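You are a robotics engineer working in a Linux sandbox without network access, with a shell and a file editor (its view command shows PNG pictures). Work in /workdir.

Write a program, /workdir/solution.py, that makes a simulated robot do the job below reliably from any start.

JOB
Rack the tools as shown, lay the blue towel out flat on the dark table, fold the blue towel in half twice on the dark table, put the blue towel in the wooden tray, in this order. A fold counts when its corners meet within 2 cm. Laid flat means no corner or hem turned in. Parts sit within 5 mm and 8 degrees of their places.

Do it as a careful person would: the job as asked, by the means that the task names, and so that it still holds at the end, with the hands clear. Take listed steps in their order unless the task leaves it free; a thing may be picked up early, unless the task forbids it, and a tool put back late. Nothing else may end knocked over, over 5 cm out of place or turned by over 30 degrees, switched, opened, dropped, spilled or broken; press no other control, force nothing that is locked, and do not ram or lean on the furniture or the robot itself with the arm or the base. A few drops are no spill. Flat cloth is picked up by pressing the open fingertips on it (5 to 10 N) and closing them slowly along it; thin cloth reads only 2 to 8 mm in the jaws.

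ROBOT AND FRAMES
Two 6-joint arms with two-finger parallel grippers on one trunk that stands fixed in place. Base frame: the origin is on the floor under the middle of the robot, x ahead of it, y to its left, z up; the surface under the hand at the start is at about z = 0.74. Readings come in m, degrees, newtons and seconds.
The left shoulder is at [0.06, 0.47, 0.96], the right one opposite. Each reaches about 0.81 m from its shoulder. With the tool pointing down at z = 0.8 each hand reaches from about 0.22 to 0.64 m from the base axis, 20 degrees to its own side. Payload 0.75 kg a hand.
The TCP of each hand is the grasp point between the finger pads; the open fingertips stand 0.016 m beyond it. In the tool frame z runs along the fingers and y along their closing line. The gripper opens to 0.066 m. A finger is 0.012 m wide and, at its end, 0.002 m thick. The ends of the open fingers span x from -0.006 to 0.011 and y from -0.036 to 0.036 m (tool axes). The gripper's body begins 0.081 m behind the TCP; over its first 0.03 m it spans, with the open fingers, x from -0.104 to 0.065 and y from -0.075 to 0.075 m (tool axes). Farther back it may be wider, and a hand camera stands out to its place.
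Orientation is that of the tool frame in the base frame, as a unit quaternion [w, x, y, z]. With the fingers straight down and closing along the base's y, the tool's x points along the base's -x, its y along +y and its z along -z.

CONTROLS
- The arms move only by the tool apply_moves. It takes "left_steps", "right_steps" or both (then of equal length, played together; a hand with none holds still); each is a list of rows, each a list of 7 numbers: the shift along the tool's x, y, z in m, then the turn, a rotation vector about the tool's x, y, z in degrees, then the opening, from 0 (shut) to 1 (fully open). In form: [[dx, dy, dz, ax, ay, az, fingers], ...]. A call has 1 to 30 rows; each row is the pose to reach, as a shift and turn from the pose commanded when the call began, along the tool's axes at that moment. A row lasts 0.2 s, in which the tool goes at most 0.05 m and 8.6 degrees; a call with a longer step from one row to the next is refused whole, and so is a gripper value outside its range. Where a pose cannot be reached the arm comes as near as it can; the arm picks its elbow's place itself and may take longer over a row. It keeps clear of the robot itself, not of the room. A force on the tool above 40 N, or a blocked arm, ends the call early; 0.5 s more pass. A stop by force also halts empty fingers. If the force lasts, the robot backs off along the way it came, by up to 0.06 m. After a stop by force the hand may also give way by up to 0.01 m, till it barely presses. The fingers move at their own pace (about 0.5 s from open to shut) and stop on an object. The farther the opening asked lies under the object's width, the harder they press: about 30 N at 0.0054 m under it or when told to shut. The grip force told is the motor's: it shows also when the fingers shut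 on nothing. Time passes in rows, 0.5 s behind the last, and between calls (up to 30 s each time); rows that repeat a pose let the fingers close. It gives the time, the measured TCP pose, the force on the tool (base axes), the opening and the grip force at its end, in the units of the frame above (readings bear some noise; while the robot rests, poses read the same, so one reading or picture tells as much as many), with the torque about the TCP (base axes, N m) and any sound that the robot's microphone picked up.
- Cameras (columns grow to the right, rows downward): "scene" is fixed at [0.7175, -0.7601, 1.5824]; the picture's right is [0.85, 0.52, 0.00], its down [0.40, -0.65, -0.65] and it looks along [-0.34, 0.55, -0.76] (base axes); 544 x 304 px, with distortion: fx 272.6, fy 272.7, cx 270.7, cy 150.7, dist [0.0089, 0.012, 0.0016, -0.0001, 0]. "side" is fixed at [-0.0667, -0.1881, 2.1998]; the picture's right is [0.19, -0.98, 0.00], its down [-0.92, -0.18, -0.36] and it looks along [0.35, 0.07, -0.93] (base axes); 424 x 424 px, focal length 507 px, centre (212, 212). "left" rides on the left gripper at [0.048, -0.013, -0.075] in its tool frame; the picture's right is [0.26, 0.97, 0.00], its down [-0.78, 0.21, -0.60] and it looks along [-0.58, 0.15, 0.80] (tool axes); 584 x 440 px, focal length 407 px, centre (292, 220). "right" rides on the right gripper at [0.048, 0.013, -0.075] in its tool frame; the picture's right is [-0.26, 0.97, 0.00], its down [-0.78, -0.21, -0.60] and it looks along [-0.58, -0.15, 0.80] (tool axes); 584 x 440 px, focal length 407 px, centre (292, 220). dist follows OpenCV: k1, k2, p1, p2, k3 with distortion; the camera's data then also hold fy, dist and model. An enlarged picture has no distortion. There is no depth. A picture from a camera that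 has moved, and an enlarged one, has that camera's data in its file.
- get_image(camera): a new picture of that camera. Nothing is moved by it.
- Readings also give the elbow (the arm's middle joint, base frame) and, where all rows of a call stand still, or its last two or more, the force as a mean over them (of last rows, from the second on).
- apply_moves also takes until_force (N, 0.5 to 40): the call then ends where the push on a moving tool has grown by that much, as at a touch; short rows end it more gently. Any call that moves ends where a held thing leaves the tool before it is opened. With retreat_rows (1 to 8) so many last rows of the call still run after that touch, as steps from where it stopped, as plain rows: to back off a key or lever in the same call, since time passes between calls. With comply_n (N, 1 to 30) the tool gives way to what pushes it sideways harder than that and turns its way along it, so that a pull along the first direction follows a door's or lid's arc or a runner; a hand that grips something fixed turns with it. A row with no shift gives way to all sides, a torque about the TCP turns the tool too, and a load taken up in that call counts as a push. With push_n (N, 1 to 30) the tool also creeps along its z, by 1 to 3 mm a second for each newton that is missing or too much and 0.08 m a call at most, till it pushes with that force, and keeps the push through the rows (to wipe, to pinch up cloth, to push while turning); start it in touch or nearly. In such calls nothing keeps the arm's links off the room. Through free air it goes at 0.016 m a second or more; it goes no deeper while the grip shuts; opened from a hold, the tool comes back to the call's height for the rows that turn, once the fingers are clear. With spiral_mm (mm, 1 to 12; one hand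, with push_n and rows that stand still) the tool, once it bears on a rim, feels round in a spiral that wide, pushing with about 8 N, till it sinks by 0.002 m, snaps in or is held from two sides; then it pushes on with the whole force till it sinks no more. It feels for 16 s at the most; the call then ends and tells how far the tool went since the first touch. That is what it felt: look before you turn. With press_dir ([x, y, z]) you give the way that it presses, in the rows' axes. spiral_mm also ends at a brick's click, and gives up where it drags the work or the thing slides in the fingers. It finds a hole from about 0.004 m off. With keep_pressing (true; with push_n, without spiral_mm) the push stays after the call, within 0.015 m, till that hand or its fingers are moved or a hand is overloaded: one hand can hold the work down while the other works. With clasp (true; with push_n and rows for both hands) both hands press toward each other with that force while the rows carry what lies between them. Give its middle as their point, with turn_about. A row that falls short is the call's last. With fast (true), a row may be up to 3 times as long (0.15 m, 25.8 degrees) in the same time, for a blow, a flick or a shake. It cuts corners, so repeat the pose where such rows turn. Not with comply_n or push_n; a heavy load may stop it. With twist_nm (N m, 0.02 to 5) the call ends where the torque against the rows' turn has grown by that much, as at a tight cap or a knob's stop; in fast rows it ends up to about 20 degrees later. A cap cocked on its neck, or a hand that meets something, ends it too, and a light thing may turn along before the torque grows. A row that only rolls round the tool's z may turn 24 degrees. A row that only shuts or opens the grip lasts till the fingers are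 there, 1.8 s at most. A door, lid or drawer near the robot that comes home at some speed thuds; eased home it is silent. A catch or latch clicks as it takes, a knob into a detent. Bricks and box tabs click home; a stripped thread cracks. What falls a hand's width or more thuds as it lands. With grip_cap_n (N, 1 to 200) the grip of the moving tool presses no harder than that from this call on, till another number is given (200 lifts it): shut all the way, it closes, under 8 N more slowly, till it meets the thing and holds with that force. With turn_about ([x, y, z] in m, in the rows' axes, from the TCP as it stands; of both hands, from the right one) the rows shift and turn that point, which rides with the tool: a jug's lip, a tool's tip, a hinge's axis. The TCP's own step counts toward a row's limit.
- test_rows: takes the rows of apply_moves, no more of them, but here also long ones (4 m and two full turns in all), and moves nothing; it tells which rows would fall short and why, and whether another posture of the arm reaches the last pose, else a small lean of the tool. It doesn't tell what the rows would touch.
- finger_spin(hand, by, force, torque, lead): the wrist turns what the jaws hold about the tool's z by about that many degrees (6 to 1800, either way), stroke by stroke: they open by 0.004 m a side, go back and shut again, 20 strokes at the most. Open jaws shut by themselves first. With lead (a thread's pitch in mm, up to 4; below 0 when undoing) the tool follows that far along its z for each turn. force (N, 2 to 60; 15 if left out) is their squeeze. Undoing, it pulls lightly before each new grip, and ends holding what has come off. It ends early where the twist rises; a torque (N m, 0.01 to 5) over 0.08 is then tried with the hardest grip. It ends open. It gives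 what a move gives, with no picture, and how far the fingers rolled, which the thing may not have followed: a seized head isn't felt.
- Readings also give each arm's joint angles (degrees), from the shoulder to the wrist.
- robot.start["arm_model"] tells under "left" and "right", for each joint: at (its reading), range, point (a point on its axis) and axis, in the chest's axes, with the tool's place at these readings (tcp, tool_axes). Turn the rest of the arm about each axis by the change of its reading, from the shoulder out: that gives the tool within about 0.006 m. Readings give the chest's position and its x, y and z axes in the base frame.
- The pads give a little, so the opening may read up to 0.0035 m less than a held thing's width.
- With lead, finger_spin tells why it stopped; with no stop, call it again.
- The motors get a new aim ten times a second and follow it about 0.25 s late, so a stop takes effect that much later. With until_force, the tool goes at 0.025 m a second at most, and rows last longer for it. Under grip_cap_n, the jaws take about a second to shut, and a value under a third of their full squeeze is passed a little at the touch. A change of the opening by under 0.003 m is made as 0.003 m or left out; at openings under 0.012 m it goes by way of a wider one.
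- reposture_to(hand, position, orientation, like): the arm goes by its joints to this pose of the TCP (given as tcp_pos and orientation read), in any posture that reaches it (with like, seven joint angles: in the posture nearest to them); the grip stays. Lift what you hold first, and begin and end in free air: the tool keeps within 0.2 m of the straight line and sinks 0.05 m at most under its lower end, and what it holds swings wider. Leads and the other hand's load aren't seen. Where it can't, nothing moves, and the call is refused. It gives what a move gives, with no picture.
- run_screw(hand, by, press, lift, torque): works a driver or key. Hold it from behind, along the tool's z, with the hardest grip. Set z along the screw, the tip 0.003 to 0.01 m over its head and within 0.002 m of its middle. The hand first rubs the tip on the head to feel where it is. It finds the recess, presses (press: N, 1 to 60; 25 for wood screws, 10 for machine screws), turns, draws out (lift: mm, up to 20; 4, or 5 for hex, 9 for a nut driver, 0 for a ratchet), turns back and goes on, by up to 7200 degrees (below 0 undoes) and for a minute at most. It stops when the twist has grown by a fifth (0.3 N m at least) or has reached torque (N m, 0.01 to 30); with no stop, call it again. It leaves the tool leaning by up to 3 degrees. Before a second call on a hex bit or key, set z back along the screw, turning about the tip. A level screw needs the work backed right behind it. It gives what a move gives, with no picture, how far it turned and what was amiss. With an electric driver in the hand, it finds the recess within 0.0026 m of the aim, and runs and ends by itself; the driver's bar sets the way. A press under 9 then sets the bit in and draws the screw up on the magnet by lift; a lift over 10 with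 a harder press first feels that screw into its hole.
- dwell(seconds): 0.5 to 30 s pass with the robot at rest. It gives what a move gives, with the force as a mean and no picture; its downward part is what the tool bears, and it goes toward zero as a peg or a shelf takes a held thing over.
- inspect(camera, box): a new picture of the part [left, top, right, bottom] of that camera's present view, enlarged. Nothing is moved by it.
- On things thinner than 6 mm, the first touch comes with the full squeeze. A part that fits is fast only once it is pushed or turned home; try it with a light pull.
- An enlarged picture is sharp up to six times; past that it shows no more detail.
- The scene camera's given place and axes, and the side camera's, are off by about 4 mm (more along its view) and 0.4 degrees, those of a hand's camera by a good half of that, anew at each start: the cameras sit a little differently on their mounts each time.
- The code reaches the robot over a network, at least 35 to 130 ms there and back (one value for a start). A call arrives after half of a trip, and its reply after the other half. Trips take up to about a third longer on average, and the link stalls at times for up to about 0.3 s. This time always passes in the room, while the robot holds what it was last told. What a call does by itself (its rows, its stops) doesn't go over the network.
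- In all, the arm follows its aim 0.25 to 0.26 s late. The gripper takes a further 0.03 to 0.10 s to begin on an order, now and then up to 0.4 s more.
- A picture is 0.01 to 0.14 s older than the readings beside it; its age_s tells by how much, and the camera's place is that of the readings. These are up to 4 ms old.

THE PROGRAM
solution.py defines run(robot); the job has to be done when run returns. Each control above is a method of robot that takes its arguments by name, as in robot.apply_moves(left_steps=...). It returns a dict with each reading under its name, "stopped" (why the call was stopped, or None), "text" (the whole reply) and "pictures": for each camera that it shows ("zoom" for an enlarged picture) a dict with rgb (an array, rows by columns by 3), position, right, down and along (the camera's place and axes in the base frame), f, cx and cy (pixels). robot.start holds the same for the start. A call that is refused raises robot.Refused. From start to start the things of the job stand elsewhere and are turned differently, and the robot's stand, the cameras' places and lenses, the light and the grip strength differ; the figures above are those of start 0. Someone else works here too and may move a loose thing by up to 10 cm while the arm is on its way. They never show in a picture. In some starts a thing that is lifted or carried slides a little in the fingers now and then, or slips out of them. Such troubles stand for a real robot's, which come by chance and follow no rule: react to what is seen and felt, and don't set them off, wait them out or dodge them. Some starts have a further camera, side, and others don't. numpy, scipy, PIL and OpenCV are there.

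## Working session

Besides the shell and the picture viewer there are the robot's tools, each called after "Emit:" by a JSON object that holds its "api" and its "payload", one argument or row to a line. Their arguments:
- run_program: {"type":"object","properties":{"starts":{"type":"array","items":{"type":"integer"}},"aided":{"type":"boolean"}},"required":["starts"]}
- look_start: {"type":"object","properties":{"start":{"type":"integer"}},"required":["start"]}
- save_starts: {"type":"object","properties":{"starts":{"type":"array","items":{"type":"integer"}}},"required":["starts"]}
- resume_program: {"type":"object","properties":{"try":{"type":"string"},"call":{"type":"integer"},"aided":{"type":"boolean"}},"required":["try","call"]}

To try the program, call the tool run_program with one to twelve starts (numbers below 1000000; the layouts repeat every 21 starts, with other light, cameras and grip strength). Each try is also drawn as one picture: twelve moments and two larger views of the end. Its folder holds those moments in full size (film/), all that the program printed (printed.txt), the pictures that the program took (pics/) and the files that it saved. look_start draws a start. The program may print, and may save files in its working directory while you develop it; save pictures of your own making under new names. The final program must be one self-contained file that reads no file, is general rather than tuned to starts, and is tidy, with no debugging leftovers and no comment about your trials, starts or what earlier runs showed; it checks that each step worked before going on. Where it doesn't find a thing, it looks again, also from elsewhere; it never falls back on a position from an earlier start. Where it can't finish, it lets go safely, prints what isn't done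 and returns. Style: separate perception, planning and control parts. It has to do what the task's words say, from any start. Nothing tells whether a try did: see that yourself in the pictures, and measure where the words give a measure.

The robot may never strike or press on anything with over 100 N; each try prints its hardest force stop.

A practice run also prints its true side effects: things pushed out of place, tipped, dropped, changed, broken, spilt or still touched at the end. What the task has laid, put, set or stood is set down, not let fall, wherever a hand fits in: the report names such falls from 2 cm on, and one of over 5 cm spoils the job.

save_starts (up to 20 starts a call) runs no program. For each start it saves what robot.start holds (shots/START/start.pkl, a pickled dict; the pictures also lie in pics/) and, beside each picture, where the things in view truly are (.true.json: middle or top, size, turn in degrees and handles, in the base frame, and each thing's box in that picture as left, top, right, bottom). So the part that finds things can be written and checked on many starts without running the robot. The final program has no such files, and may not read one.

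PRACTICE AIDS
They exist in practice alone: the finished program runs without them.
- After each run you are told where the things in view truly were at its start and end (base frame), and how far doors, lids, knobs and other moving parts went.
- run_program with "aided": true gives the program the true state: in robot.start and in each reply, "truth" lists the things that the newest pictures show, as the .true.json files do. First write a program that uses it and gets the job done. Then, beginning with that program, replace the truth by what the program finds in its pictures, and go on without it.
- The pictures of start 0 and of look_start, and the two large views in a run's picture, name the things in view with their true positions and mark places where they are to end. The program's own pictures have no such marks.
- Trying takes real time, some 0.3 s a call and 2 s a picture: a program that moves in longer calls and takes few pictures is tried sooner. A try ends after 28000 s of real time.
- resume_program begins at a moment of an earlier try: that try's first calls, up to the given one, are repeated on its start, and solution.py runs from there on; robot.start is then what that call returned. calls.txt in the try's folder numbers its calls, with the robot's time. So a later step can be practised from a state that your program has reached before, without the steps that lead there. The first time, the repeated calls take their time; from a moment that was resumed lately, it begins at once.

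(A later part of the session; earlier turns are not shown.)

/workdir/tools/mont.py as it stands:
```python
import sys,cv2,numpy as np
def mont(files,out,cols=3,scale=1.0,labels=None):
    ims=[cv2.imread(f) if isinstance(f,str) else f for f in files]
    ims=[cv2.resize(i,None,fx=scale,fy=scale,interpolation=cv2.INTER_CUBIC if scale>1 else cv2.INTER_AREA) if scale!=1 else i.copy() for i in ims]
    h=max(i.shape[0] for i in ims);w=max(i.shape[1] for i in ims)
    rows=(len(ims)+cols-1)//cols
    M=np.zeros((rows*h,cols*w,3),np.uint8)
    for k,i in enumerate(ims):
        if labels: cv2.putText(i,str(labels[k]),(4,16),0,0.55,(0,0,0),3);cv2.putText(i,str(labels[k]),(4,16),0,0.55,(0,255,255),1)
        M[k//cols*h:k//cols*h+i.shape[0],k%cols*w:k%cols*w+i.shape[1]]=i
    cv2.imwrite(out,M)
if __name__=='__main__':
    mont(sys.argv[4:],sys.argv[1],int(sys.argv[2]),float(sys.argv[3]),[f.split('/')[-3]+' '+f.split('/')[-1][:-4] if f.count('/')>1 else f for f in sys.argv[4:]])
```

Emit:
{"api": "run_program", "payload": {
  "starts": [0],
  "aided": true
}}

```text
start 0: the program ran to its end; ended at 7 s after 13 calls; force stops 0; side effects: none; picture: runs/003_start0/film.png
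truly, at the start (base frame, m): tool stand middle [0.554, 0.269, 0.766], turned 87.0 degrees; small shaker middle [0.391, 0.386, 0.789], turned 84.0 degrees; copper jigger middle [0.427, 0.275, 0.776], turned -155.0 degrees; walnut muddler middle [0.436, 0.089, 0.816], turned 58.0 degrees; short bar spoon middle [0.296, 0.269, 0.757], turned -87.0 degrees; strainer top middle [0.337, 0.116, 0.764], turned -5.0 degrees; shaker cap middle [0.588, 0.047, 0.751], turned -72.0 degrees; blue towel middle [0.646, -0.452, 0.76], its own corners [[0.686, -0.499, 0.745], [0.738, -0.41, 0.745], [0.731, -0.408, 0.767], [0.584, -0.558, 0.741]], 22% lying open; dark table top [0.63, -0.1, 0.74], turned -90.0 degrees; wooden tray top [0.37, -0.467, 0.746], turned -88.0 degrees; spoon rest middle [0.296, 0.274, 0.748], turned -87.0 degrees; wooden tray middle [0.37, -0.467, 0.755], turned -88.0 degrees
truly, at the end (base frame, m): tool stand middle [0.554, 0.269, 0.766], turned 87.0 degrees; small shaker middle [0.391, 0.386, 0.789], turned 84.0 degrees; copper jigger middle [0.427, 0.275, 0.776], turned -155.0 degrees; walnut muddler middle [0.436, 0.089, 0.816], turned 58.0 degrees; short bar spoon middle [0.296, 0.269, 0.757], turned -87.0 degrees; strainer top middle [0.337, 0.116, 0.764], turned -5.0 degrees; shaker cap middle [0.588, 0.047, 0.751], turned -72.0 degrees; blue towel middle [0.646, -0.452, 0.76], its own corners [[0.686, -0.499, 0.745], [0.738, -0.41, 0.745], [0.731, -0.408, 0.767], [0.584, -0.558, 0.741]], 22% lying open; dark table top [0.63, -0.1, 0.74], turned -90.0 degrees; wooden tray top [0.37, -0.467, 0.746], turned -88.0 degrees; spoon rest middle [0.296, 0.274, 0.748], turned -87.0 degrees; wooden tray middle [0.37, -0.467, 0.755], turned -88.0 degrees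; leaflet middle [0.742, 0.242, 0.873], turned -87.0 degrees
0]]
taken
GO left [0.55, 0.27, 0.9] 1.549126386642456 [] 
 t: 3.7
left_tcp_pos: [0.5475, 0.2693, 0.901]
left_orientation: [-0.001, 0.0, 1.0, -0.003]
left_force: [-6.9, 3.4, -0.9]
left_wrist_torque: [0.02, -0.12, -0.01]
left_gripper_width: 0.066
left_finger_force: 0.0
left_joint angles: [22.2, 38.2, 0.0, 62.9, 0.5, 78.8, 22.1]
left_elbow: [0.2749, 0.3822, 1.1591]
right_tcp_pos: [0.3035, -0.1792, 1.0712]
right_orientation: [-0.006, -0.002, 1.0, -0.004]
right_force: [1.2, 2.3, 1.6]
right_wrist_torque: [-0.11, 0.1, -0.01]
right_gripper_width: 0.066
right_finger_force: 0.0
right_joint angles: [49.9, 4.5, 0.0, 82.4, 0.2, 94.1, 49.7]
right_elbow: [0.1129, -0.407, 1.2539]
left joints allow a turn about the tool's z of: [190.0, -150.0]
chest position: [0.0, 0.0001, 0.96]
chest axes: [[1.0, 0.0, 0.0], [0.0, 1.0, 0.0], [0.0, 0.0, 1.0]]
GO left [0.45, 0.27, 0.9] 1.5457758903503418 [] 
 t: 5.1
left_tcp_pos: [0.4532, 0.269, 0.9029]
left_orientation: [-0.251, 0.002, 0.968, -0.006]
left_force: [1.3, -0.5, 0.6]
left_wrist_torque: [0.04, -0.08, -0.02]
left_gripper_width: 0.066
left_finger_force: 0.1
left_joint angles: [22.1, 40.0, 0.0, 64.3, 11.4, 102.6, 21.7]
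left_elbow: [0.2809, 0.3799, 1.1509]
right_tcp_pos: [0.3034, -0.1793, 1.0711]
right_orientation: [-0.006, -0.002, 1.0, -0.004]
right_force: [1.1, 1.8, 1.2]
right_wrist_torque: [-0.1, 0.01, -0.01]
right_gripper_width: 0.066
right_finger_force: 0.1
right_joint angles: [49.9, 4.5, 0.0, 82.4, 0.2, 94.1, 49.7]
right_elbow: [0.1129, -0.407, 1.2539]
left joints allow a turn about the tool's z of: [190.0, -150.0]
chest position: [0.0, 0.0001, 0.96]
chest axes: [[1.0, 0.0, 0.0], [0.0, 1.0, 0.0], [0.0, 0.0, 1.0]]
GO left [0.3, 0.27, 0.9] 1.4844119548797607 [] 
 t: 6.5
left_tcp_pos: [0.3001, 0.2667, 0.8985]
left_orientation: [-0.263, 0.002, 0.965, 0.0]
left_force: [4.3, -3.3, -0.7]
left_wrist_torque: [0.08, 0.05, -0.06]
left_gripper_width: 0.066
left_finger_force: 0.2
left_joint angles: [30.8, 16.8, 0.0, 105.4, 15.0, 85.0, 25.6]
left_elbow: [0.1831, 0.396, 1.2302]
right_tcp_pos: [0.3034, -0.1793, 1.0711]
right_orientation: [-0.006, -0.002, 1.0, -0.004]
right_force: [1.6, 1.3, 1.1]
right_wrist_torque: [-0.05, 0.03, -0.02]
right_gripper_width: 0.066
right_finger_force: 0.1
right_joint angles: [49.9, 4.4, 0.0, 82.4, 0.2, 94.1, 49.7]
right_elbow: [0.1129, -0.407, 1.2539]
left joints allow a turn about the tool's z of: [200.0, -150.0]
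chest position: [0.0, 0.0001, 0.96]
chest axes: [[1.0, 0.0, 0.0], [0.0, 1.0, 0.0], [0.0, 0.0, 1.0]]
```

```bash
cd /workdir; ls -R runs/003_start0; head -c 3500 runs/003_start0/printed.txt; cat runs/003_start0/calls.txt; for f in runs/003_start0/pics/*zoom*.json; do echo $f; head -c 400 $f; echo; done
```

```text
runs/003_start0:
calls.txt
film
film.png
pics
printed.txt
solution.py

runs/003_start0/film:
00_0s.png
01_0s.png
02_0s.png
03_5s.png
04_5s.png
05_5s.png
06_5s.png
07_5s.png
08_5s.png
09_7s.png
10_7s.png
11_7s.png

runs/003_start0/pics:
000_left.json
000_left.png
000_right.json
000_right.png
000_scene.json
000_scene.png
000_side.json
000_side.png
001_zoom.json
001_zoom.png
003_left.json
003_left.png
004_zoom.json
004_zoom.png
005_zoom.json
005_zoom.png
006_zoom.json
006_zoom.png
007_zoom.json
007_zoom.png
009_left.json
009_left.png
012_left.json
012_left.png
014_left.json
014_left.png
['Refused', '_answer', '_n', 'start']
2.57 times; it has an f, cx and cy of its own {'position': array([-0.0667, -0.1881,  2.1998]), 'right': array([ 0.1949, -0.9808,  0.    ]), 'down': array([-0.9152, -0.1818, -0.3597]), 'along': array([ 0.3528,  0.0701, -0.9331]), 'f': 1303.3, 'cx': 429.1, 'cy': 493.4, 'age_s': 0.049, 'rgb': (424, 424, 3)}
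GO left [0.55, 0.25, 1.0] 2.230828285217285 [] 
 t: 2.0
left_tcp_pos: [0.5479, 0.2495, 1.0048]
left_orientation: [0.217, -0.005, 0.976, -0.005]
left_force: [1.1, -0.7, 3.1]
left_wrist_torque: [0.01, 0.11, 0.0]
left_gripper_width: 0.066
left_finger_force: 0.1
left_joint angles: [28.5, 20.6, 0.0, 75.9, -12.7, 61.6, 32.9]
left_elbow: [0.2021, 0.3929, 1.22]
right_tcp_pos: [0.3035, -0.1792, 1.0713]
right_orientation: [-0.006, -0.002, 1.0, -0.004]
right_force: [1.0, 1.5, 1.0]
right_wrist_torque: [-0.08, 0.03, 0.02]
right_gripper_width: 0.066
right_finger_force: 0.1
right_joint angles: [49.9, 4.5, 0.0, 82.3, 0.2, 94.1, 49.7]
right_elbow: [0.1129, -0.407, 1.2539]
left joints allow a turn about the tool's z of: [200.0, -140.0]
chest position: [0.0, 0.0001, 0.96]
chest axes: [[1.0, 0.0, 0.0], [0.0, 1.0, 0.0], [0.0, 0.0, 1.0]]
taken
GO left [0.55, 0.27, 0.9] 1.549126386642456 [] 
 t: 3.7
left_tcp_pos: [0.5475, 0.2693, 0.901]
left_orientation: [-0.001, 0.0, 1.0, -0.003]
left_force: [-6.9, 3.4, -0.9]
left_wrist_torque: [0.02, -0.12, -0.01]
left_gripper_width: 0.066
left_finger_force: 0.0
left_joint angles: [22.2, 38.2, 0.0, 62.9, 0.5, 78.8, 22.1]
left_elbow: [0.2749, 0.3822, 1.1591]
right_tcp_pos: [0.3035, -0.1792, 1.0712]
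right_orientation: [-0.006, -0.002, 1.0, -0.004]
right_force: [1.2, 2.3, 1.6]
right_wrist_torque: [-0.11, 0.1, -0.01]
right_gripper_width: 0.066
right_finger_force: 0.0
right_joint angles: [49.9, 4.5, 0.0, 82.4, 0.2, 94.1, 49.7]
right_elbow: [0.1129, -0.407, 1.2539]
left joints allow a turn about the tool's z of: [190.0, -150.0]
chest position: [0.0, 0.0001, 0.96]
chest axes: [[1.0, 0.0, 0.0], [0.0, 1.0, 0.0], [0.0, 0.0, 1.0]]
GO left [0.45, 0.27, 0.9] 1.5457758903503418 [] 
 t: 5.1
left_tcp_pos: [0.4532, 0.269, 0.9029]
left_orientation: [-0.251, 0.002, 0.968, -0.006]
left_force: [1.3, -0.5, 0.6]
left_wrist_torque: [0.04, -0.08, -0.02]
left_gripper_width: 0.066
left_finger_force: 0.1
left_joint angles: [22.1, 40.0, 0.0, 64.3, 11.4, 102.6, 21.7]
left_elbow: [0.2809, 0.3799, 1.1509]
right_tcp_pos: [0.3034, -0.1793, 1.0711]
right_orientation: [-0.006, -0.002, 1.0, -0.004]
right_force: [1.1, 1.8, 1.2]
right_wrist_torque: [-0.1, 0.01, -0.01]
right_gripper_width: 0.066
right_finger_force: 0.1
right_joint angles: [49.9, 4.5, 0.0, 82.4, 0.2, 94.1, 49.7]
right_elbow: [0.1129, -0.407, 1.2539]
left joints allow a turn about the tool's z of: [190.0, -150.0]
chest position: [0.0, 0.0001, 0.96]
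chest axes: [[1.0, 0.0, 0.0], [0.0, 1.0, 0.0], [0.0, 0.0, 1.0]]
GO left [0.3, 0.27, 0.9] 1.4844119548797607 [] 
 t: 6.5
left_tcp_pos: [0.3001, 0.2667, 0.8985]
left_orientation: [-0.263, 0.002, 0.965, 0.0]
left_force: [4.3, -3.3, -0.7]
left_wrist_torque: [0.08, 0.05, -0.06]
left_gripper_width: 0.066
left_finger_force: 0.2
left_joint angles: [30.8, 16.8, 0.0, 105.4, 15.0, 85.0, 25.6]
left_elbow: [0.1831, 0.396, 1.2302]
right_tcp_pos: [0.3034, -0.1793, 1.0711]
right_orientation: [-0.006, -0.002, 1.0, -0.004]
right_force: [1.6, 1.3, 1.1]
right_wrist_torque: [-0.05, 0.03, -0.02]
right_gripper_width: 0.066
right_finger_force: 0.1
right_joint angles: [49.9, 4.4, 0.0, 82.4, 0.2, 94.1, 49.7]
right_elbow: [0.1129, -0.407, 1.251 0.1 s inspect
2 2.0 s apply_moves
3 2.1 s get_image
4 2.1 s inspect
5 2.2 s inspect
6 2.3 s inspect
7 2.3 s inspect
8 3.7 s apply_moves
9 3.7 s get_image
10 5.1 s apply_moves
11 5.1 s get_image
12 6.5 s apply_moves
13 6.5 s get_image
runs/003_start0/pics/001_zoom.json
{"position": [-0.0667, -0.1881, 2.1998], "right": [0.1949, -0.9808, 0.0], "down": [-0.9152, -0.1818, -0.3597], "along": [0.3528, 0.0701, -0.9331], "f": 1303.3, "cx": 429.1, "cy": 493.4, "age_s": 0.049}
runs/003_start0/pics/004_zoom.json
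{"position": [0.4744, 0.2362, 1.0525], "right": [-0.2393, 0.9631, -0.1236], "down": [0.447, 0.2223, 0.8664], "along": [0.862, 0.1521, -0.4837], "f": 990.0, "cx": 467.2, "cy": 293.0, "age_s": 0.022}
runs/003_start0/pics/005_zoom.json
{"position": [0.4744, 0.2362, 1.0524], "right": [-0.2392, 0.9631, -0.1237], "down": [0.4468, 0.2223, 0.8666], "along": [0.8621, 0.152, -0.4834], "f": 990.0, "cx": 29.2, "cy": 293.0, "age_s": 0.048}
runs/003_start0/pics/006_zoom.json
{"position": [0.4744, 0.2362, 1.0524], "right": [-0.2391, 0.9631, -0.1237], "down": [0.4467, 0.2223, 0.8666], "along": [0.8621, 0.152, -0.4834], "f": 990.0, "cx": 467.2, "cy": -47.7, "age_s": 0.042}
runs/003_start0/pics/007_zoom.json
{"position": [0.4744, 0.2362, 1.0524], "right": [-0.2391, 0.9631, -0.1237], "down": [0.4467, 0.2222, 0.8666], "along": [0.8621, 0.152, -0.4834], "f": 990.0, "cx": 29.2, "cy": -47.7, "age_s": 0.025}
```

View /workdir/runs/003_start0/film.png

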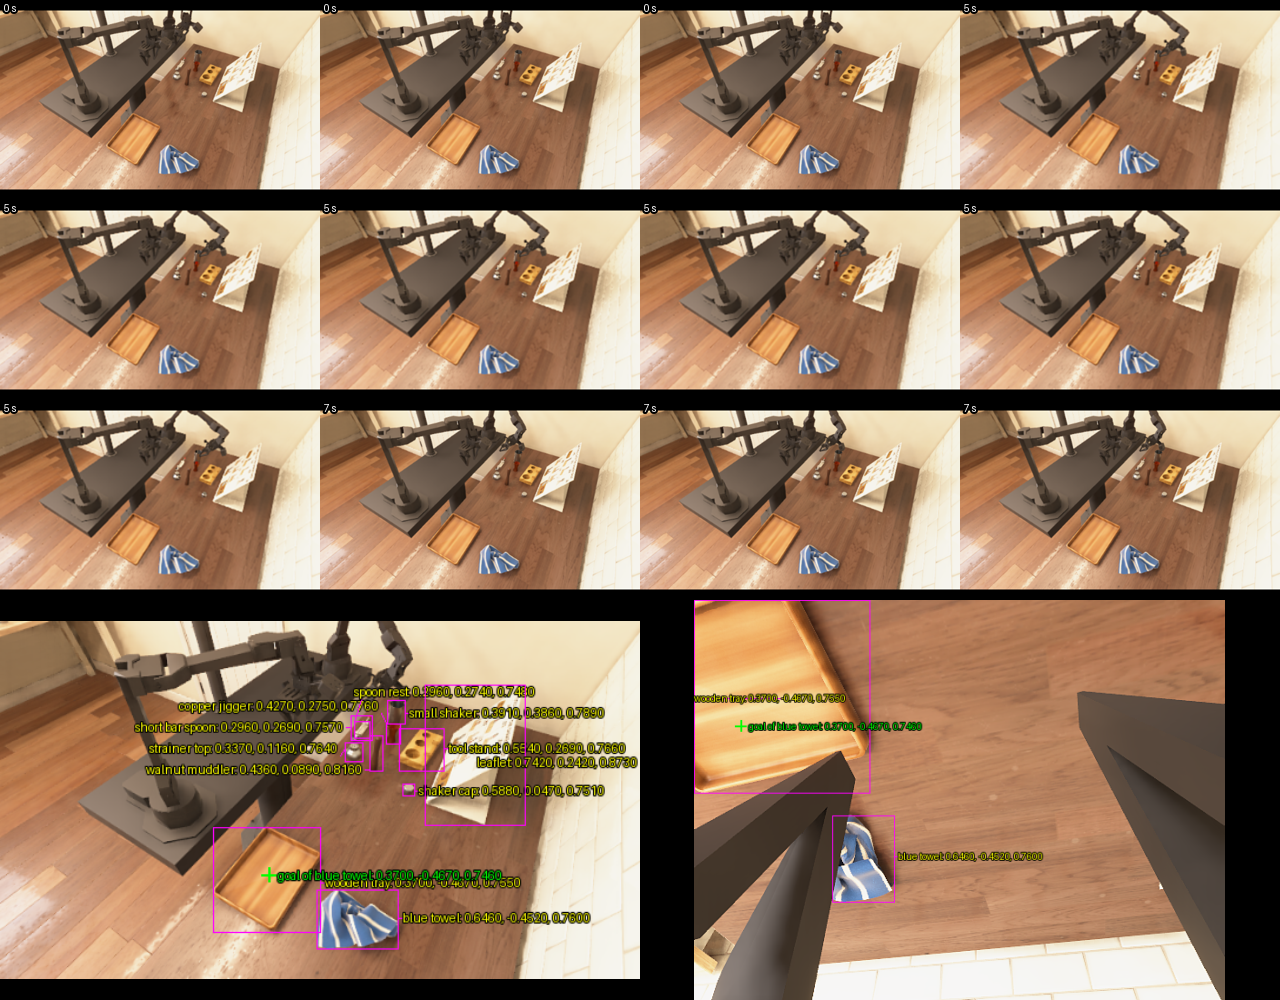

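```bash
cd /workdir; python3 - <<'E'
import sys;sys.path.insert(0,'tools')
from mont import *
P='runs/003_start0/pics/'
mont([cv2.imread(P+f'00{i}_zoom.png')[::-1,::-1] for i in (7,6,5,4)],'view/a.png',2,1.3)
mont([cv2.imread(P+f)[::-1,::-1] for f in ('003_left.png','009_left.png','012_left.png','014_left.png')]+[cv2.imread(P+'001_zoom.png')],'view/b.png',3,1)
E
```

```text
(no output)
```

View /workdir/view/a.png

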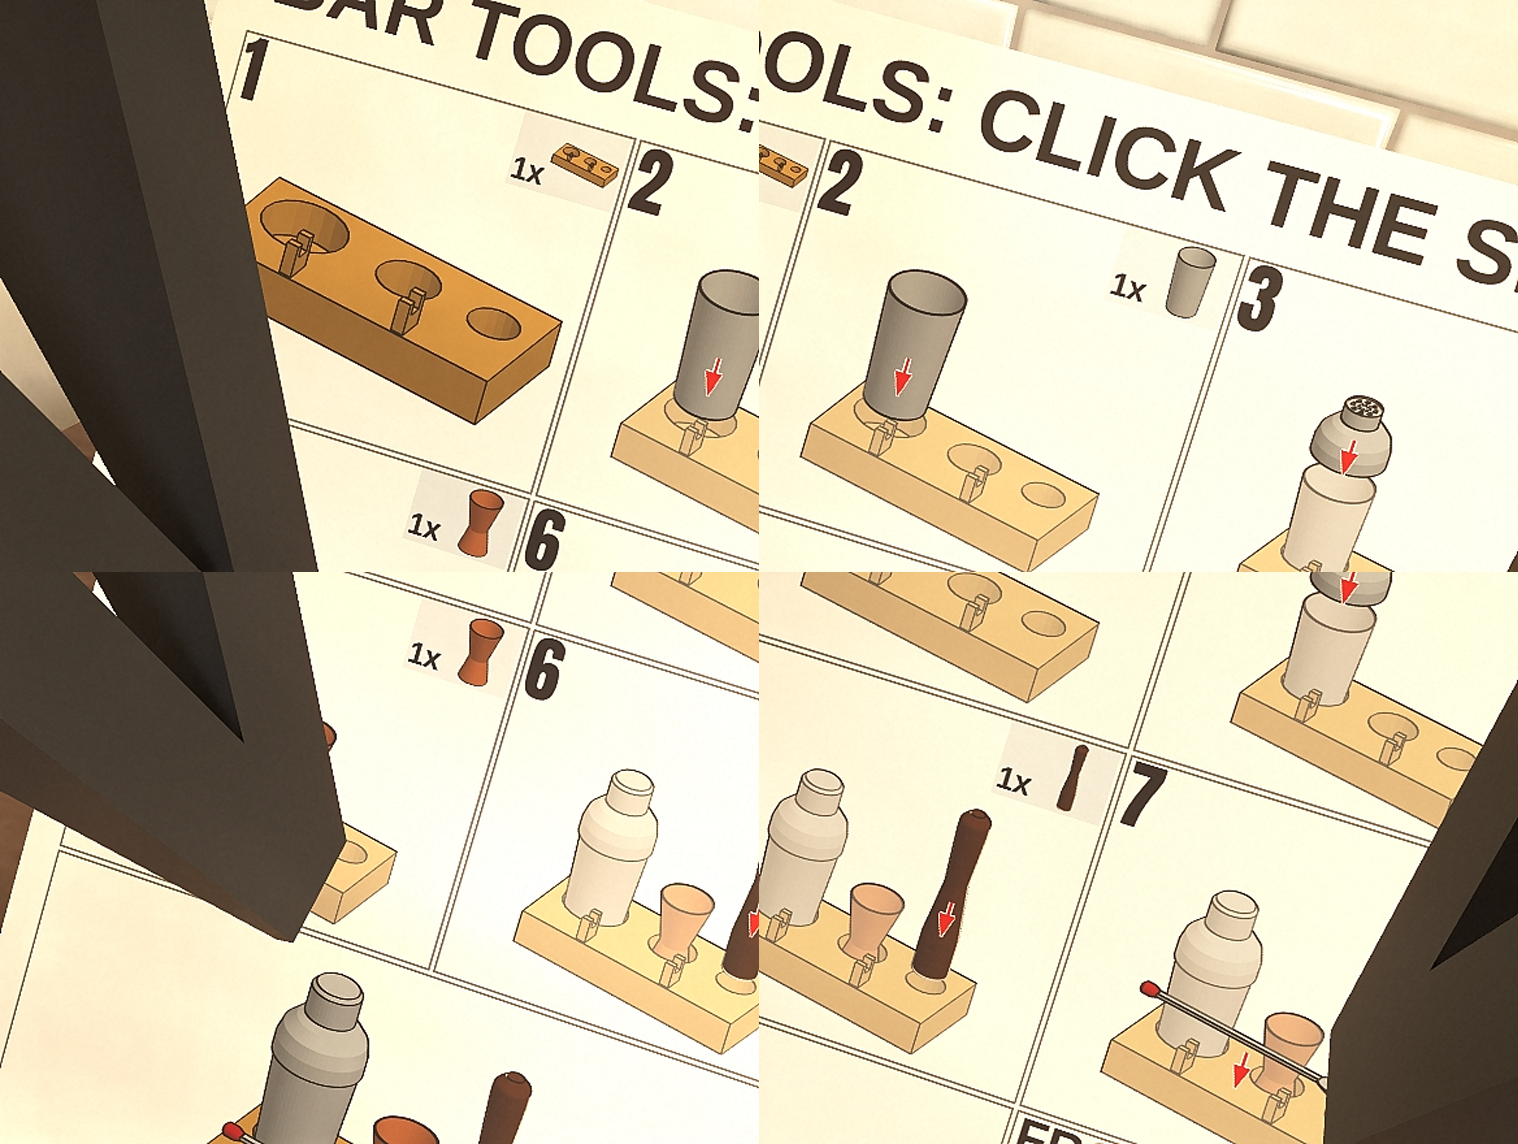

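View /workdir/view/b.png

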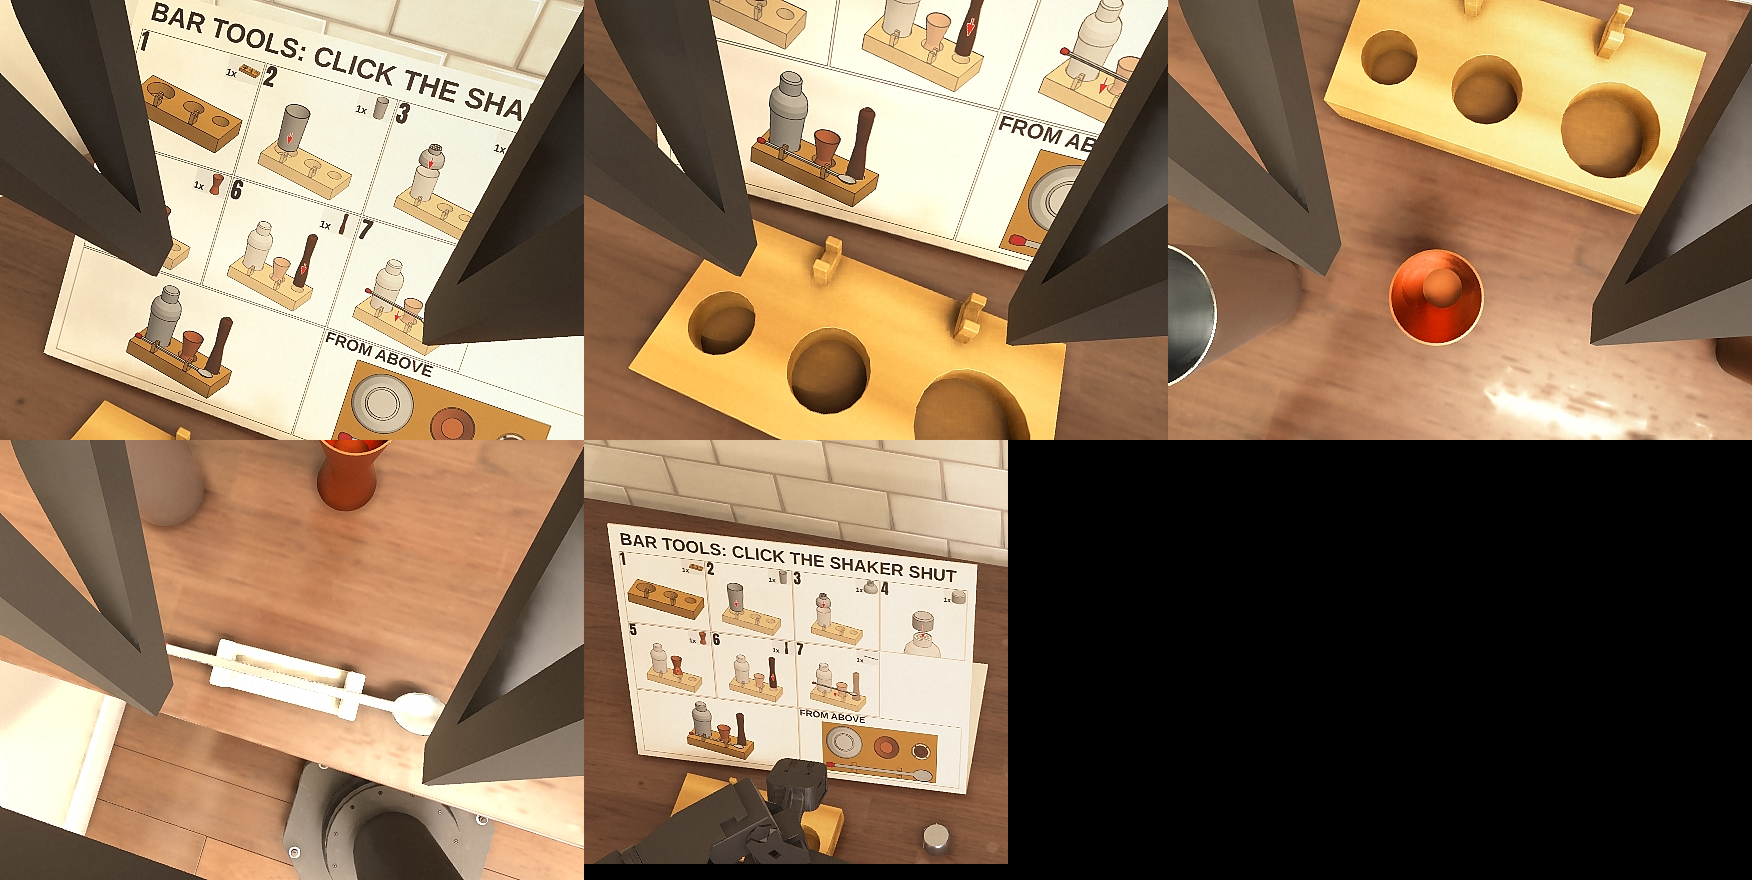

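```bash
cd /workdir; python3 - <<'E'
import json,pickle,collections,numpy as np,cv2,sys
sys.path.insert(0,'tools')
from mont import mont
S=collections.defaultdict(set)
for s in range(40):
    for c in ['scene','side','left','right']:
        for t in json.load(open(f'shots/{s}/pics/000_{c}.true.json'))['things']:
            if 'size' in t: S[t['name']].add((tuple(t['size']),tuple(t.get('foot_top_z',[]))))
for k,v in S.items(): print(k,v)
for s in range(40):
    d=pickle.load(open(f'shots/{s}/start.pkl','rb'))
    P=d['pictures']
    print(s,d['left_tcp_pos'],d['right_tcp_pos'],d['chest position'],d['arm_model']['left']['point'][1],[(c,P[c]['rgb'].shape[:2],P[c]['f'],'dist' in P[c]) for c in ('left','right','scene')],P['scene']['position'])
mont([cv2.imread(f'shots/{s}/pics/000_left.png')[::-1,::-1] for s in range(1,13)],'view/a.png',4,0.8,list(range(1,13)))
E
```

```text
tool stand {((0.2, 0.096, 0.053), (0.74, 0.793))}
small shaker {((0.06, 0.06, 0.098), (0.74, 0.838))}
copper jigger {((0.044, 0.044, 0.073), (0.74, 0.813))}
walnut muddler {((0.03, 0.03, 0.152), (0.74, 0.892))}
short bar spoon {((0.187, 0.023, 0.011), (0.751, 0.762))}
strainer top {((0.065, 0.065, 0.048), (0.74, 0.788))}
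shaker cap {((0.036, 0.036, 0.023), (0.74, 0.763))}
dark table {((1.48, 0.74), ())}
wooden tray {((0.25, 0.2, 0.03), (0.74, 0.77)), ((0.238, 0.188), ())}
spoon rest {((0.09, 0.028, 0.016), (0.74, 0.756))}
leaflet {((0.42, 0.193, 0.265), (0.74, 1.005))}
0 [0.3371, 0.1035, 1.0481] [0.3037, -0.1794, 1.0714] [0.0, 0.0001, 0.96] [0.06, 0.47, 0.0] [('left', (440, 584), 406.8, False), ('right', (440, 584), 406.8, False), ('scene', (304, 544), 272.6, True)] [ 0.7175 -0.7601  1.5824]
1 [0.3374, 0.1024, 1.0051] [0.379, -0.1727, 1.0007] [-0.0, 0.0, 0.9599] [0.06, 0.47, 0.0] [('left', (440, 584), 406.8, False), ('right', (440, 584), 406.8, False), ('scene', (304, 544), 258.4, True)] [0.1528 0.578  1.7658]
2 [0.3314, 0.122, 1.0196] [0.392, -0.2688, 1.028] [-0.0, -0.0, 0.9599] [0.06, 0.47, 0.0] [('left', (440, 584), 406.8, False), ('right', (440, 584), 406.8, False), ('scene', (304, 544), 406.4, True)] [-0.2806 -0.8277  1.8222]
3 [0.3172, 0.724, 0.9742] [0.3233, -0.1411, 1.0006] [-0.0, -0.0, 0.9601] [0.06, 0.47, 0.0] [('left', (440, 584), 406.8, False), ('right', (440, 584), 406.8, False), ('scene', (304, 544), 269.1, True)] [ 0.7446 -0.5505  1.6786]
4 [0.3093, 0.171, 1.0626] [0.2774, -0.0778, 1.078] [-0.0001, 0.0, 0.96] [0.06, 0.47, 0.0] [('left', (440, 584), 406.8, False), ('right', (440, 584), 406.8, False), ('scene', (304, 544), 306.0, True)] [ 0.3393 -0.775   1.434 ]
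5 [0.3683, 0.1968, 1.0233] [0.2746, -0.0898, 1.0787] [-0.0001, 0.0, 0.9601] [0.06, 0.47, 0.0] [('left', (440, 584), 406.8, False), ('right', (440, 584), 406.8, False), ('scene', (304, 544), 406.4, True)] [-0.2594 -1.2287  1.9903]
6 [0.3098, 0.1698, 1.0632] [0.2737, -0.0907, 1.07] [-0.0, 0.0, 0.96] [0.06, 0.47, 0.0] [('left', (440, 584), 406.8, False), ('right', (440, 584), 406.8, False), ('scene', (304, 544), 340.1, True)] [ 0.1512 -0.7977  1.4232]
7 [0.3242, 0.719, 1.0514] [0.3676, -0.1967, 1.0105] [0.0001, 0.0, 0.9599] [0.06, 0.47, 0.0] [('left', (440, 584), 406.8, False), ('right', (440, 584), 406.8, False), ('scene', (304, 544), 402.2, True)] [-0.0135 -0.69    2.0683]
8 [0.3322, 0.1184, 0.9947] [0.3278, -0.1297, 1.0057] [-0.0, 0.0001, 0.9602] [0.06, 0.47, 0.0] [('left', (440, 584), 406.8, False), ('right', (440, 584), 406.8, False), ('scene', (304, 544), 286.3, True)] [ 0.7785 -0.6847  1.486 ]
9 [0.2873, 0.0229, 1.0372] [0.4061, -0.3469, 1.0372] [-0.0002, -0.0, 0.96] [0.06, 0.47, 0.0] [('left', (440, 584), 406.8, False), ('right', (440, 584), 406.8, False), ('scene', (304, 544), 269.0, True)] [0.2071 0.5135 1.7328]
10 [0.3199, 0.1504, 1.032] [0.383, -0.1634, 0.9611] [0.0002, 0.0, 0.96] [0.06, 0.47, 0.0] [('left', (440, 584), 406.8, False), ('right', (440, 584), 406.8, False), ('scene', (304, 544), 245.5, True)] [0.1272 0.5572 1.6933]
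11 [0.2792, 0.0742, 1.0855] [0.3487, -0.2287, 1.0337] [0.0002, 0.0001, 0.9601] [0.06, 0.47, 0.0] [('left', (440, 584), 406.8, False), ('right', (440, 584), 406.8, False), ('scene', (304, 544), 393.6, True)] [ 0.1093 -0.9529  1.8857]
12 [0.2805, 0.6194, 1.0689] [0.4433, -0.3166, 1.0094] [-0.0001, 0.0001, 0.9601] [0.06, 0.47, 0.0] [('left', (440, 584), 406.8, False), ('right', (440, 584), 406.8, False), ('scene', (304, 544), 406.4, True)] [-0.1807 -0.7089  2.    ]
13 [0.3427, 0.0818, 0.9884] [0.3971, -0.3031, 1.0542] [-0.0, -0.0001, 0.9601] [0.06, 0.47, 0.0] [('left', (440, 584), 406.8, False), ('right', (440, 584), 406.8, False), ('scene', (304, 544), 311.8, True)] [ 0.0018 -0.5952  1.6804]
14 [0.3067, 0.1754, 1.0889] [0.3984, -0.1222, 0.9603] [-0.0, -0.0, 0.9601] [0.06, 0.47, 0.0] [('left', (440, 584), 406.8, False), ('right', (440, 584), 406.8, False), ('scene', (304, 544), 257.0, True)] [0.3113 0.7631 1.6614]
15 [0.3408, 0.0911, 1.0169] [0.3137, -0.1619, 1.0591] [0.0002, -0.0002, 0.96] [0.06, 0.47, 0.0] [('left', (440, 584), 406.8, False), ('right', (440, 584), 406.8, False), ('scene', (304, 544), 298.2, True)] [ 0.3943 -0.8062  1.429 ]
16 [0.2745, 0.6262, 1.0359] [0.3206, -0.1473, 1.0605] [-0.0, -0.0001, 0.9601] [0.06, 0.47, 0.0] [('left', (440, 584), 406.8, False), ('right', (440, 584), 406.8, False), ('scene', (304, 544), 392.9, True)] [-0.1134 -0.7083  2.0291]
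17 [0.3602, 0.2104, 1.0369] [0.2714, -0.0974, 1.0602] [0.0, -0.0, 0.96] [0.06, 0.47, 0.0] [('left', (440, 584), 406.8, False), ('right', (440, 584), 406.8, False), ('scene', (304, 544), 252.7, True)] [0.1111 0.6107 1.6979]
18 [0.3256, 0.1361, 1.0155] [0.336, -0.1064, 1.0164] [-0.0001, -0.0001, 0.9599] [0.06, 0.47, 0.0] [('left', (440, 584), 406.8, False), ('right', (440, 584), 406.8, False), ('scene', (304, 544), 406.4, True)] [-0.5363 -0.6906  1.566 ]
19 [0.4035, 0.1018, 0.9589] [0.3597, -0.2123, 1.0231] [-0.0001, -0.0001, 0.96] [0.06, 0.47, 0.0] [('left', (440, 584), 406.8, False), ('right', (440, 584), 406.8, False), ('scene', (304, 544), 292.0, True)] [ 0.8107 -0.8007  1.5217]
20 [0.3274, 0.1307, 1.0104] [0.3236, -0.1394, 1.006] [0.0, -0.0001, 0.9599] [0.06, 0.47, 0.0] [('left', (440, 584), 406.8, False), ('right', (440, 584), 406.8, False), ('scene', (304, 544), 246.3, True)] [0.3282 0.6567 1.7335]
21 [0.3451, 0.0696, 0.9982] [0.364, -0.2942, 1.0512] [0.0002, 0.0001, 0.9601] [0.06, 0.47, 0.0] [('left', (440, 584), 406.8, False), ('right', (440, 584), 406.8, False), ('scene', (304, 544), 406.4, True)] [ 0.7665 -1.1261  1.6949]
22 [0.3388, 0.0988, 1.0361] [0.3515, -0.2255, 1.0721] [0.0, 0.0002, 0.9597] [0.06, 0.47, 0.0] [('left', (440, 584), 406.8, False), ('right', (440, 584), 406.8, False), ('scene', (304, 544), 270.2, True)] [0.0923 0.5954 1.7309]
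23 [0.3401, 0.0944, 1.0067] [0.4313, -0.3167, 1.0127] [-0.0001, -0.0001, 0.96] [0.06, 0.47, 0.0] [('left', (440, 584), 406.8, False), ('right', (440, 584), 406.8, False), ('scene', (304, 544), 406.4, True)] [-0.679  -1.1398  1.8067]
24 [0.321, 0.1487, 1.0386] [0.391, -0.1419, 0.9606] [-0.0001, 0.0001, 0.96] [0.06, 0.47, 0.0] [('left', (440, 584), 406.8, False), ('right', (440, 584), 406.8, False), ('scene', (304, 544), 294.1, True)] [0.034  0.6379 1.6943]
25 [0.3108, 0.168, 1.0717] [0.2797, -0.0708, 1.0784] [-0.0001, -0.0001, 0.9601] [0.06, 0.47, 0.0] [('left', (440, 584), 406.8, False), ('right', (440, 584), 406.8, False), ('scene', (304, 544), 293.3, True)] [ 0.8385 -0.5675  1.5527]
26 [0.3293, 0.1283, 1.0477] [0.3281, -0.1299, 1.0409] [0.0001, -0.0, 0.96] [0.06, 0.47, 0.0] [('left', (440, 584), 406.8, False), ('right', (440, 584), 406.8, False), ('scene', (304, 544), 293.5, True)] [ 0.7773 -0.7803  1.4211]
27 [0.3137, 0.162, 1.0868] [0.3352, -0.1081, 1.0027] [-0.0, -0.0001, 0.9601] [0.06, 0.47, 0.0] [('left', (440, 584), 406.8, False), ('right', (440, 584), 406.8, False), ('scene', (304, 544), 270.1, True)] [ 0.6308 -0.6248  1.6316]
28 [0.3323, 0.1183, 1.0329] [0.3726, -0.1868, 1.0224] [-0.0, -0.0001, 0.96] [0.06, 0.47, 0.0] [('left', (440, 584), 406.8, False), ('right', (440, 584), 406.8, False), ('scene', (304, 544), 406.4, True)] [-0.9118 -1.2643  2.257 ]
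29 [0.2689, 0.1068, 1.0639] [0.3367, -0.1041, 1.028] [-0.0001, 0.0001, 0.9601] [0.06, 0.47, 0.0] [('left', (440, 584), 406.8, False), ('right', (440, 584), 406.8, False), ('scene', (304, 544), 406.4, True)] [ 0.2548 -1.096   1.6218]
30 [0.3494, 0.0428, 0.96] [0.3539, -0.2205, 1.0636] [0.0001, 0.0, 0.9599] [0.06, 0.47, 0.0] [('left', (440, 584), 406.8, False), ('right', (440, 584), 406.8, False), ('scene', (304, 544), 319.9, True)] [ 0.8178 -0.8058  1.4896]
31 [0.3355, 0.1093, 0.9927] [0.2628, -0.1192, 1.0858] [-0.0001, -0.0, 0.9601] [0.06, 0.47, 0.0] [('left', (440, 584), 406.8, False), ('right', (440, 584), 406.8, False), ('scene', (304, 544), 280.5, True)] [ 0.5097 -0.757   1.5132]
32 [0.2857, 0.6088, 1.0078] [0.3446, -0.2351, 1.032] [-0.0001, 0.0, 0.96] [0.06, 0.47, 0.0] [('left', (440, 584), 406.8, False), ('right', (440, 584), 406.8, False), ('scene', (304, 544), 243.7, True)] [ 0.8242 -0.604   1.6674]
33 [0.2793, 0.6181, 0.991] [0.3918, -0.2338, 1.0082] [-0.0, -0.0, 0.9601] [0.06, 0.47, 0.0] [('left', (440, 584), 406.8, False), ('right', (440, 584), 406.8, False), ('scene', (304, 544), 406.4, True)] [-0.4494 -0.9833  2.187 ]
34 [0.283, 0.056, 1.0662] [0.3125, -0.1647, 1.0644] [0.0001, -0.0002, 0.9599] [0.06, 0.47, 0.0] [('left', (440, 584), 406.8, False), ('right', (440, 584), 406.8, False), ('scene', (304, 544), 237.0, True)] [0.2419 0.5718 1.7329]
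35 [0.3771, 0.2657, 1.0458] [0.3492, -0.0489, 1.0036] [-0.0001, 0.0, 0.9599] [0.06, 0.47, 0.0] [('left', (440, 584), 406.8, False), ('right', (440, 584), 406.8, False), ('scene', (304, 544), 305.7, True)] [ 0.7023 -0.657   1.4561]
36 [0.322, 0.1448, 0.9967] [0.2669, -0.1096, 1.0722] [0.0, -0.0, 0.96] [0.06, 0.47, 0.0] [('left', (440, 584), 406.8, False), ('right', (440, 584), 406.8, False), ('scene', (304, 544), 268.1, True)] [ 0.7592 -0.5717  1.6228]
37 [0.3278, 0.1312, 1.0198] [0.3191, -0.1498, 1.0458] [-0.0001, -0.0001, 0.9601] [0.06, 0.47, 0.0] [('left', (440, 584), 406.8, False), ('right', (440, 584), 406.8, False), ('scene', (304, 544), 406.4, True)] [-0.2393 -0.7551  1.8771]
38 [0.3163, 0.7277, 1.0658] [0.3752, -0.1822, 1.012] [0.0001, 0.0001, 0.9601] [0.06, 0.47, 0.0] [('left', (440, 584), 406.8, False), ('right', (440, 584), 406.8, False), ('scene', (304, 544), 406.4, True)] [-0.0729 -0.7427  1.969 ]
39 [0.3964, 0.2495, 1.0057] [0.2789, -0.0741, 1.0871] [-0.0003, 0.0002, 0.9599] [0.06, 0.47, 0.0] [('left', (440, 584), 406.8, False), ('right', (440, 584), 406.8, False), ('scene', (304, 544), 251.7, True)] [0.0768 0.655  1.6422]
```

View /workdir/view/a.png

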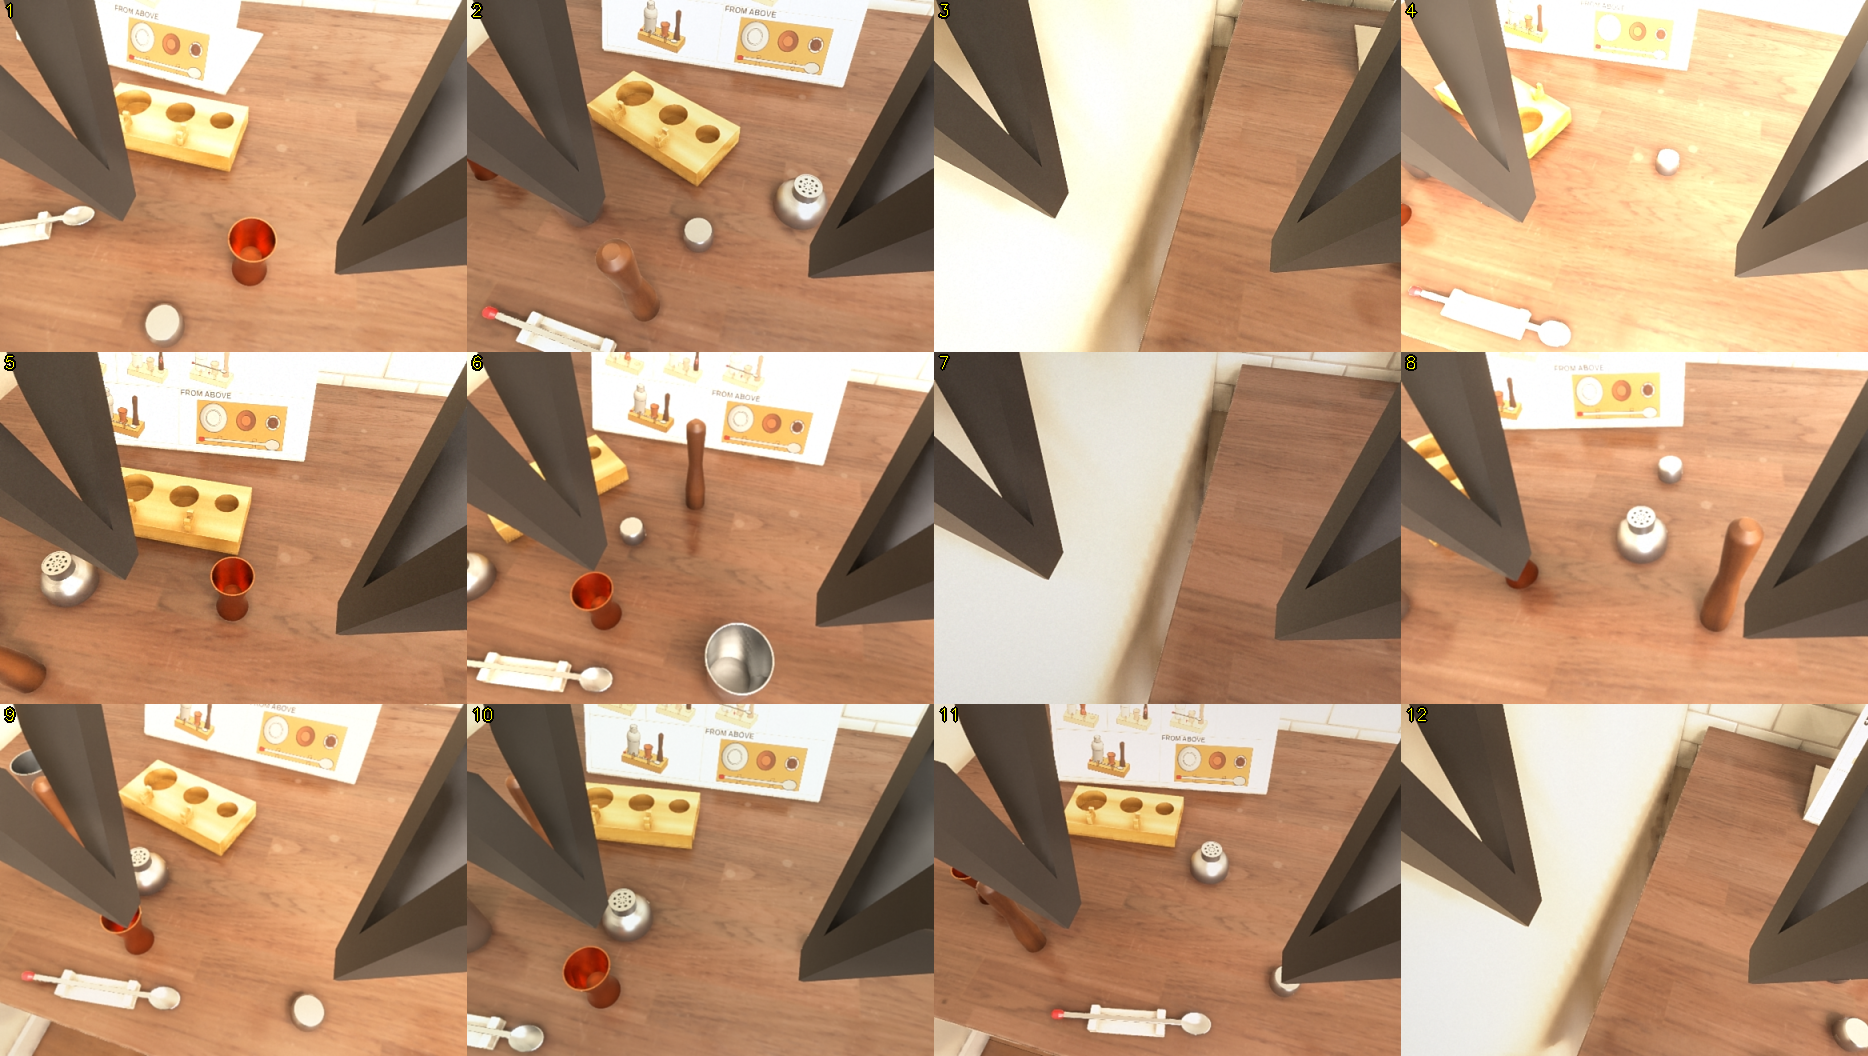

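```bash
cd /workdir; mkdir -p exp; cat > exp/base.py <<'E'
import numpy as np, pickle, time, os, cv2
from scipy.spatial.transform import Rotation as Ro
def q2R(q): return Ro.from_quat([q[1],q[2],q[3],q[0]]).as_matrix()
DOWN=np.diag([-1.,1,-1])
def rot(ax,a): return Ro.from_euler(ax,a,degrees=True).as_matrix()
def ori(yaw,tilt,roll=0): return rot('z',yaw)@rot('y',-tilt)@DOWN@rot('z',roll)
SH={'left':np.array([.06,.47,.96]),'right':np.array([.06,-.47,.96])}
def radial(h,p): return np.degrees(np.arctan2(p[1]-SH[h][1],p[0]-SH[h][0]))
class Bot:
    def __init__(s,robot):
        s.r=robot; st=robot.start; s.last=st; s.log=[('start',{},s.strip(st))]; s.n=0
        s.cmd={h:(np.array(st[h+'_tcp_pos']),q2R(st[h+'_orientation'])) for h in ('left','right')}
        s.g={h:min(1,st[h+'_gripper_width']/.066) for h in ('left','right')}
    def strip(s,r):
        d=dict(r); d['pictures']={c:{k:(cv2.imencode('.png',v)[1] if k=='rgb' else v) for k,v in p.items()} for c,p in r.get('pictures',{}).items()}; return d
    def call(s,name,**k):
        t=time.time(); r=getattr(s.r,name)(**k); d=s.strip(r); d['wall']=time.time()-t; d['cmd']=dict(s.cmd); s.log.append((name,k,d))
        if 'left_tcp_pos' in r: s.last=r
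        return r
    def save(s): pickle.dump(s.log,open('log.pkl','wb'))
    def pose(s,h): return np.array(s.last[h+'_tcp_pos']),q2R(s.last[h+'_orientation'])
    def pic(s,c): return s.call('get_image',camera=c)
    def go(s,step=0.04,hold=0,ang=8,**k):
        T={h:k.pop(h) for h in ('left','right') if h in k}
        D={}
        for h,t in T.items():
            p0,R0=s.cmd[h]; p=p0 if t[0] is None else np.array(t[0],float); R=R0 if len(t)<2 or t[1] is None else t[1]
            if len(t)>2: s.g[h]=t[2]
            D[h]=(p0,R0,p-p0,Ro.from_matrix(R0.T@R).as_rotvec(degrees=True))
        n=max(int(max(np.linalg.norm(d[2])/step,np.linalg.norm(d[3])/ang))+1 for d in D.values())
        fr=[i/n for i in range(1,n+1)]+[1]*hold
        while fr:
            f,fr=fr[:30],fr[30:]; a={}
            for h,(p0,R0,d,rv) in D.items():
                pc,Rc=s.cmd[h]; rows=[]
                for x in f:
                    p=p0+d*x; R=R0@Ro.from_rotvec(rv*x,degrees=True).as_matrix()
                    rows.append([float(v) for v in [*(Rc.T@(p-pc)),*Ro.from_matrix(Rc.T@R).as_rotvec(degrees=True),s.g[h]]])
                a[h+'_steps']=rows; s.cmd[h]=(p,R)
            r=s.call('apply_moves',**a,**k)
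            if r['stopped']: print('STOPPED',r['stopped']); break
        return r
    def show(s,h,tag=''):
        r=s.last; print(tag,h,'t',r['t'],'cmd',s.cmd[h][0].round(4),'pos',r[h+'_tcp_pos'],'F',r[h+'_force'],'w',r[h+'_gripper_width'],'gf',r[h+'_finger_force'],r['stopped'])
def run(robot):
    b=Bot(robot); t=time.time()
    try: main(b)
    finally: b.save(); print('wall',time.time()-t,'sim',b.last['t'],'now',time.time())
E
cat > exp/calib.py <<'E'
def main(b):
    rng=np.random.default_rng(int(b.last['left_tcp_pos'][0]*1e4))
    print(os.getcwd(),os.listdir('.'), os.cpu_count())
    for i in range(22):
        T={}
        for h,sg in (('left',1),('right',-1)):
            while True:
                p=np.array([rng.uniform(.3,.56),sg*rng.uniform(.12,.52),rng.uniform(.95,1.05) if h=='left' else rng.uniform(.85,1.0)])
                R=ori(radial(h,p)+rng.uniform(-50,50),rng.uniform(-30,15),0)
                if i%4==3: R=ori(radial(h,p)+rng.choice([-1,1])*rng.uniform(80,120),rng.uniform(-25,0),0)
                w=p-0.2*R[:,2]
                if 0.3<np.linalg.norm(w-SH[h])<0.57 and abs(w[1])>.13: break
            T[h]=(p,R)
        r=b.go(**T,hold=2)
        b.pic('left'); b.pic('right')
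    print(r['text']); print(r.get('truth'))
    print(b.pic('left').keys())
E
cat exp/base.py exp/calib.py > solution.py
```

```text
(no output)
```

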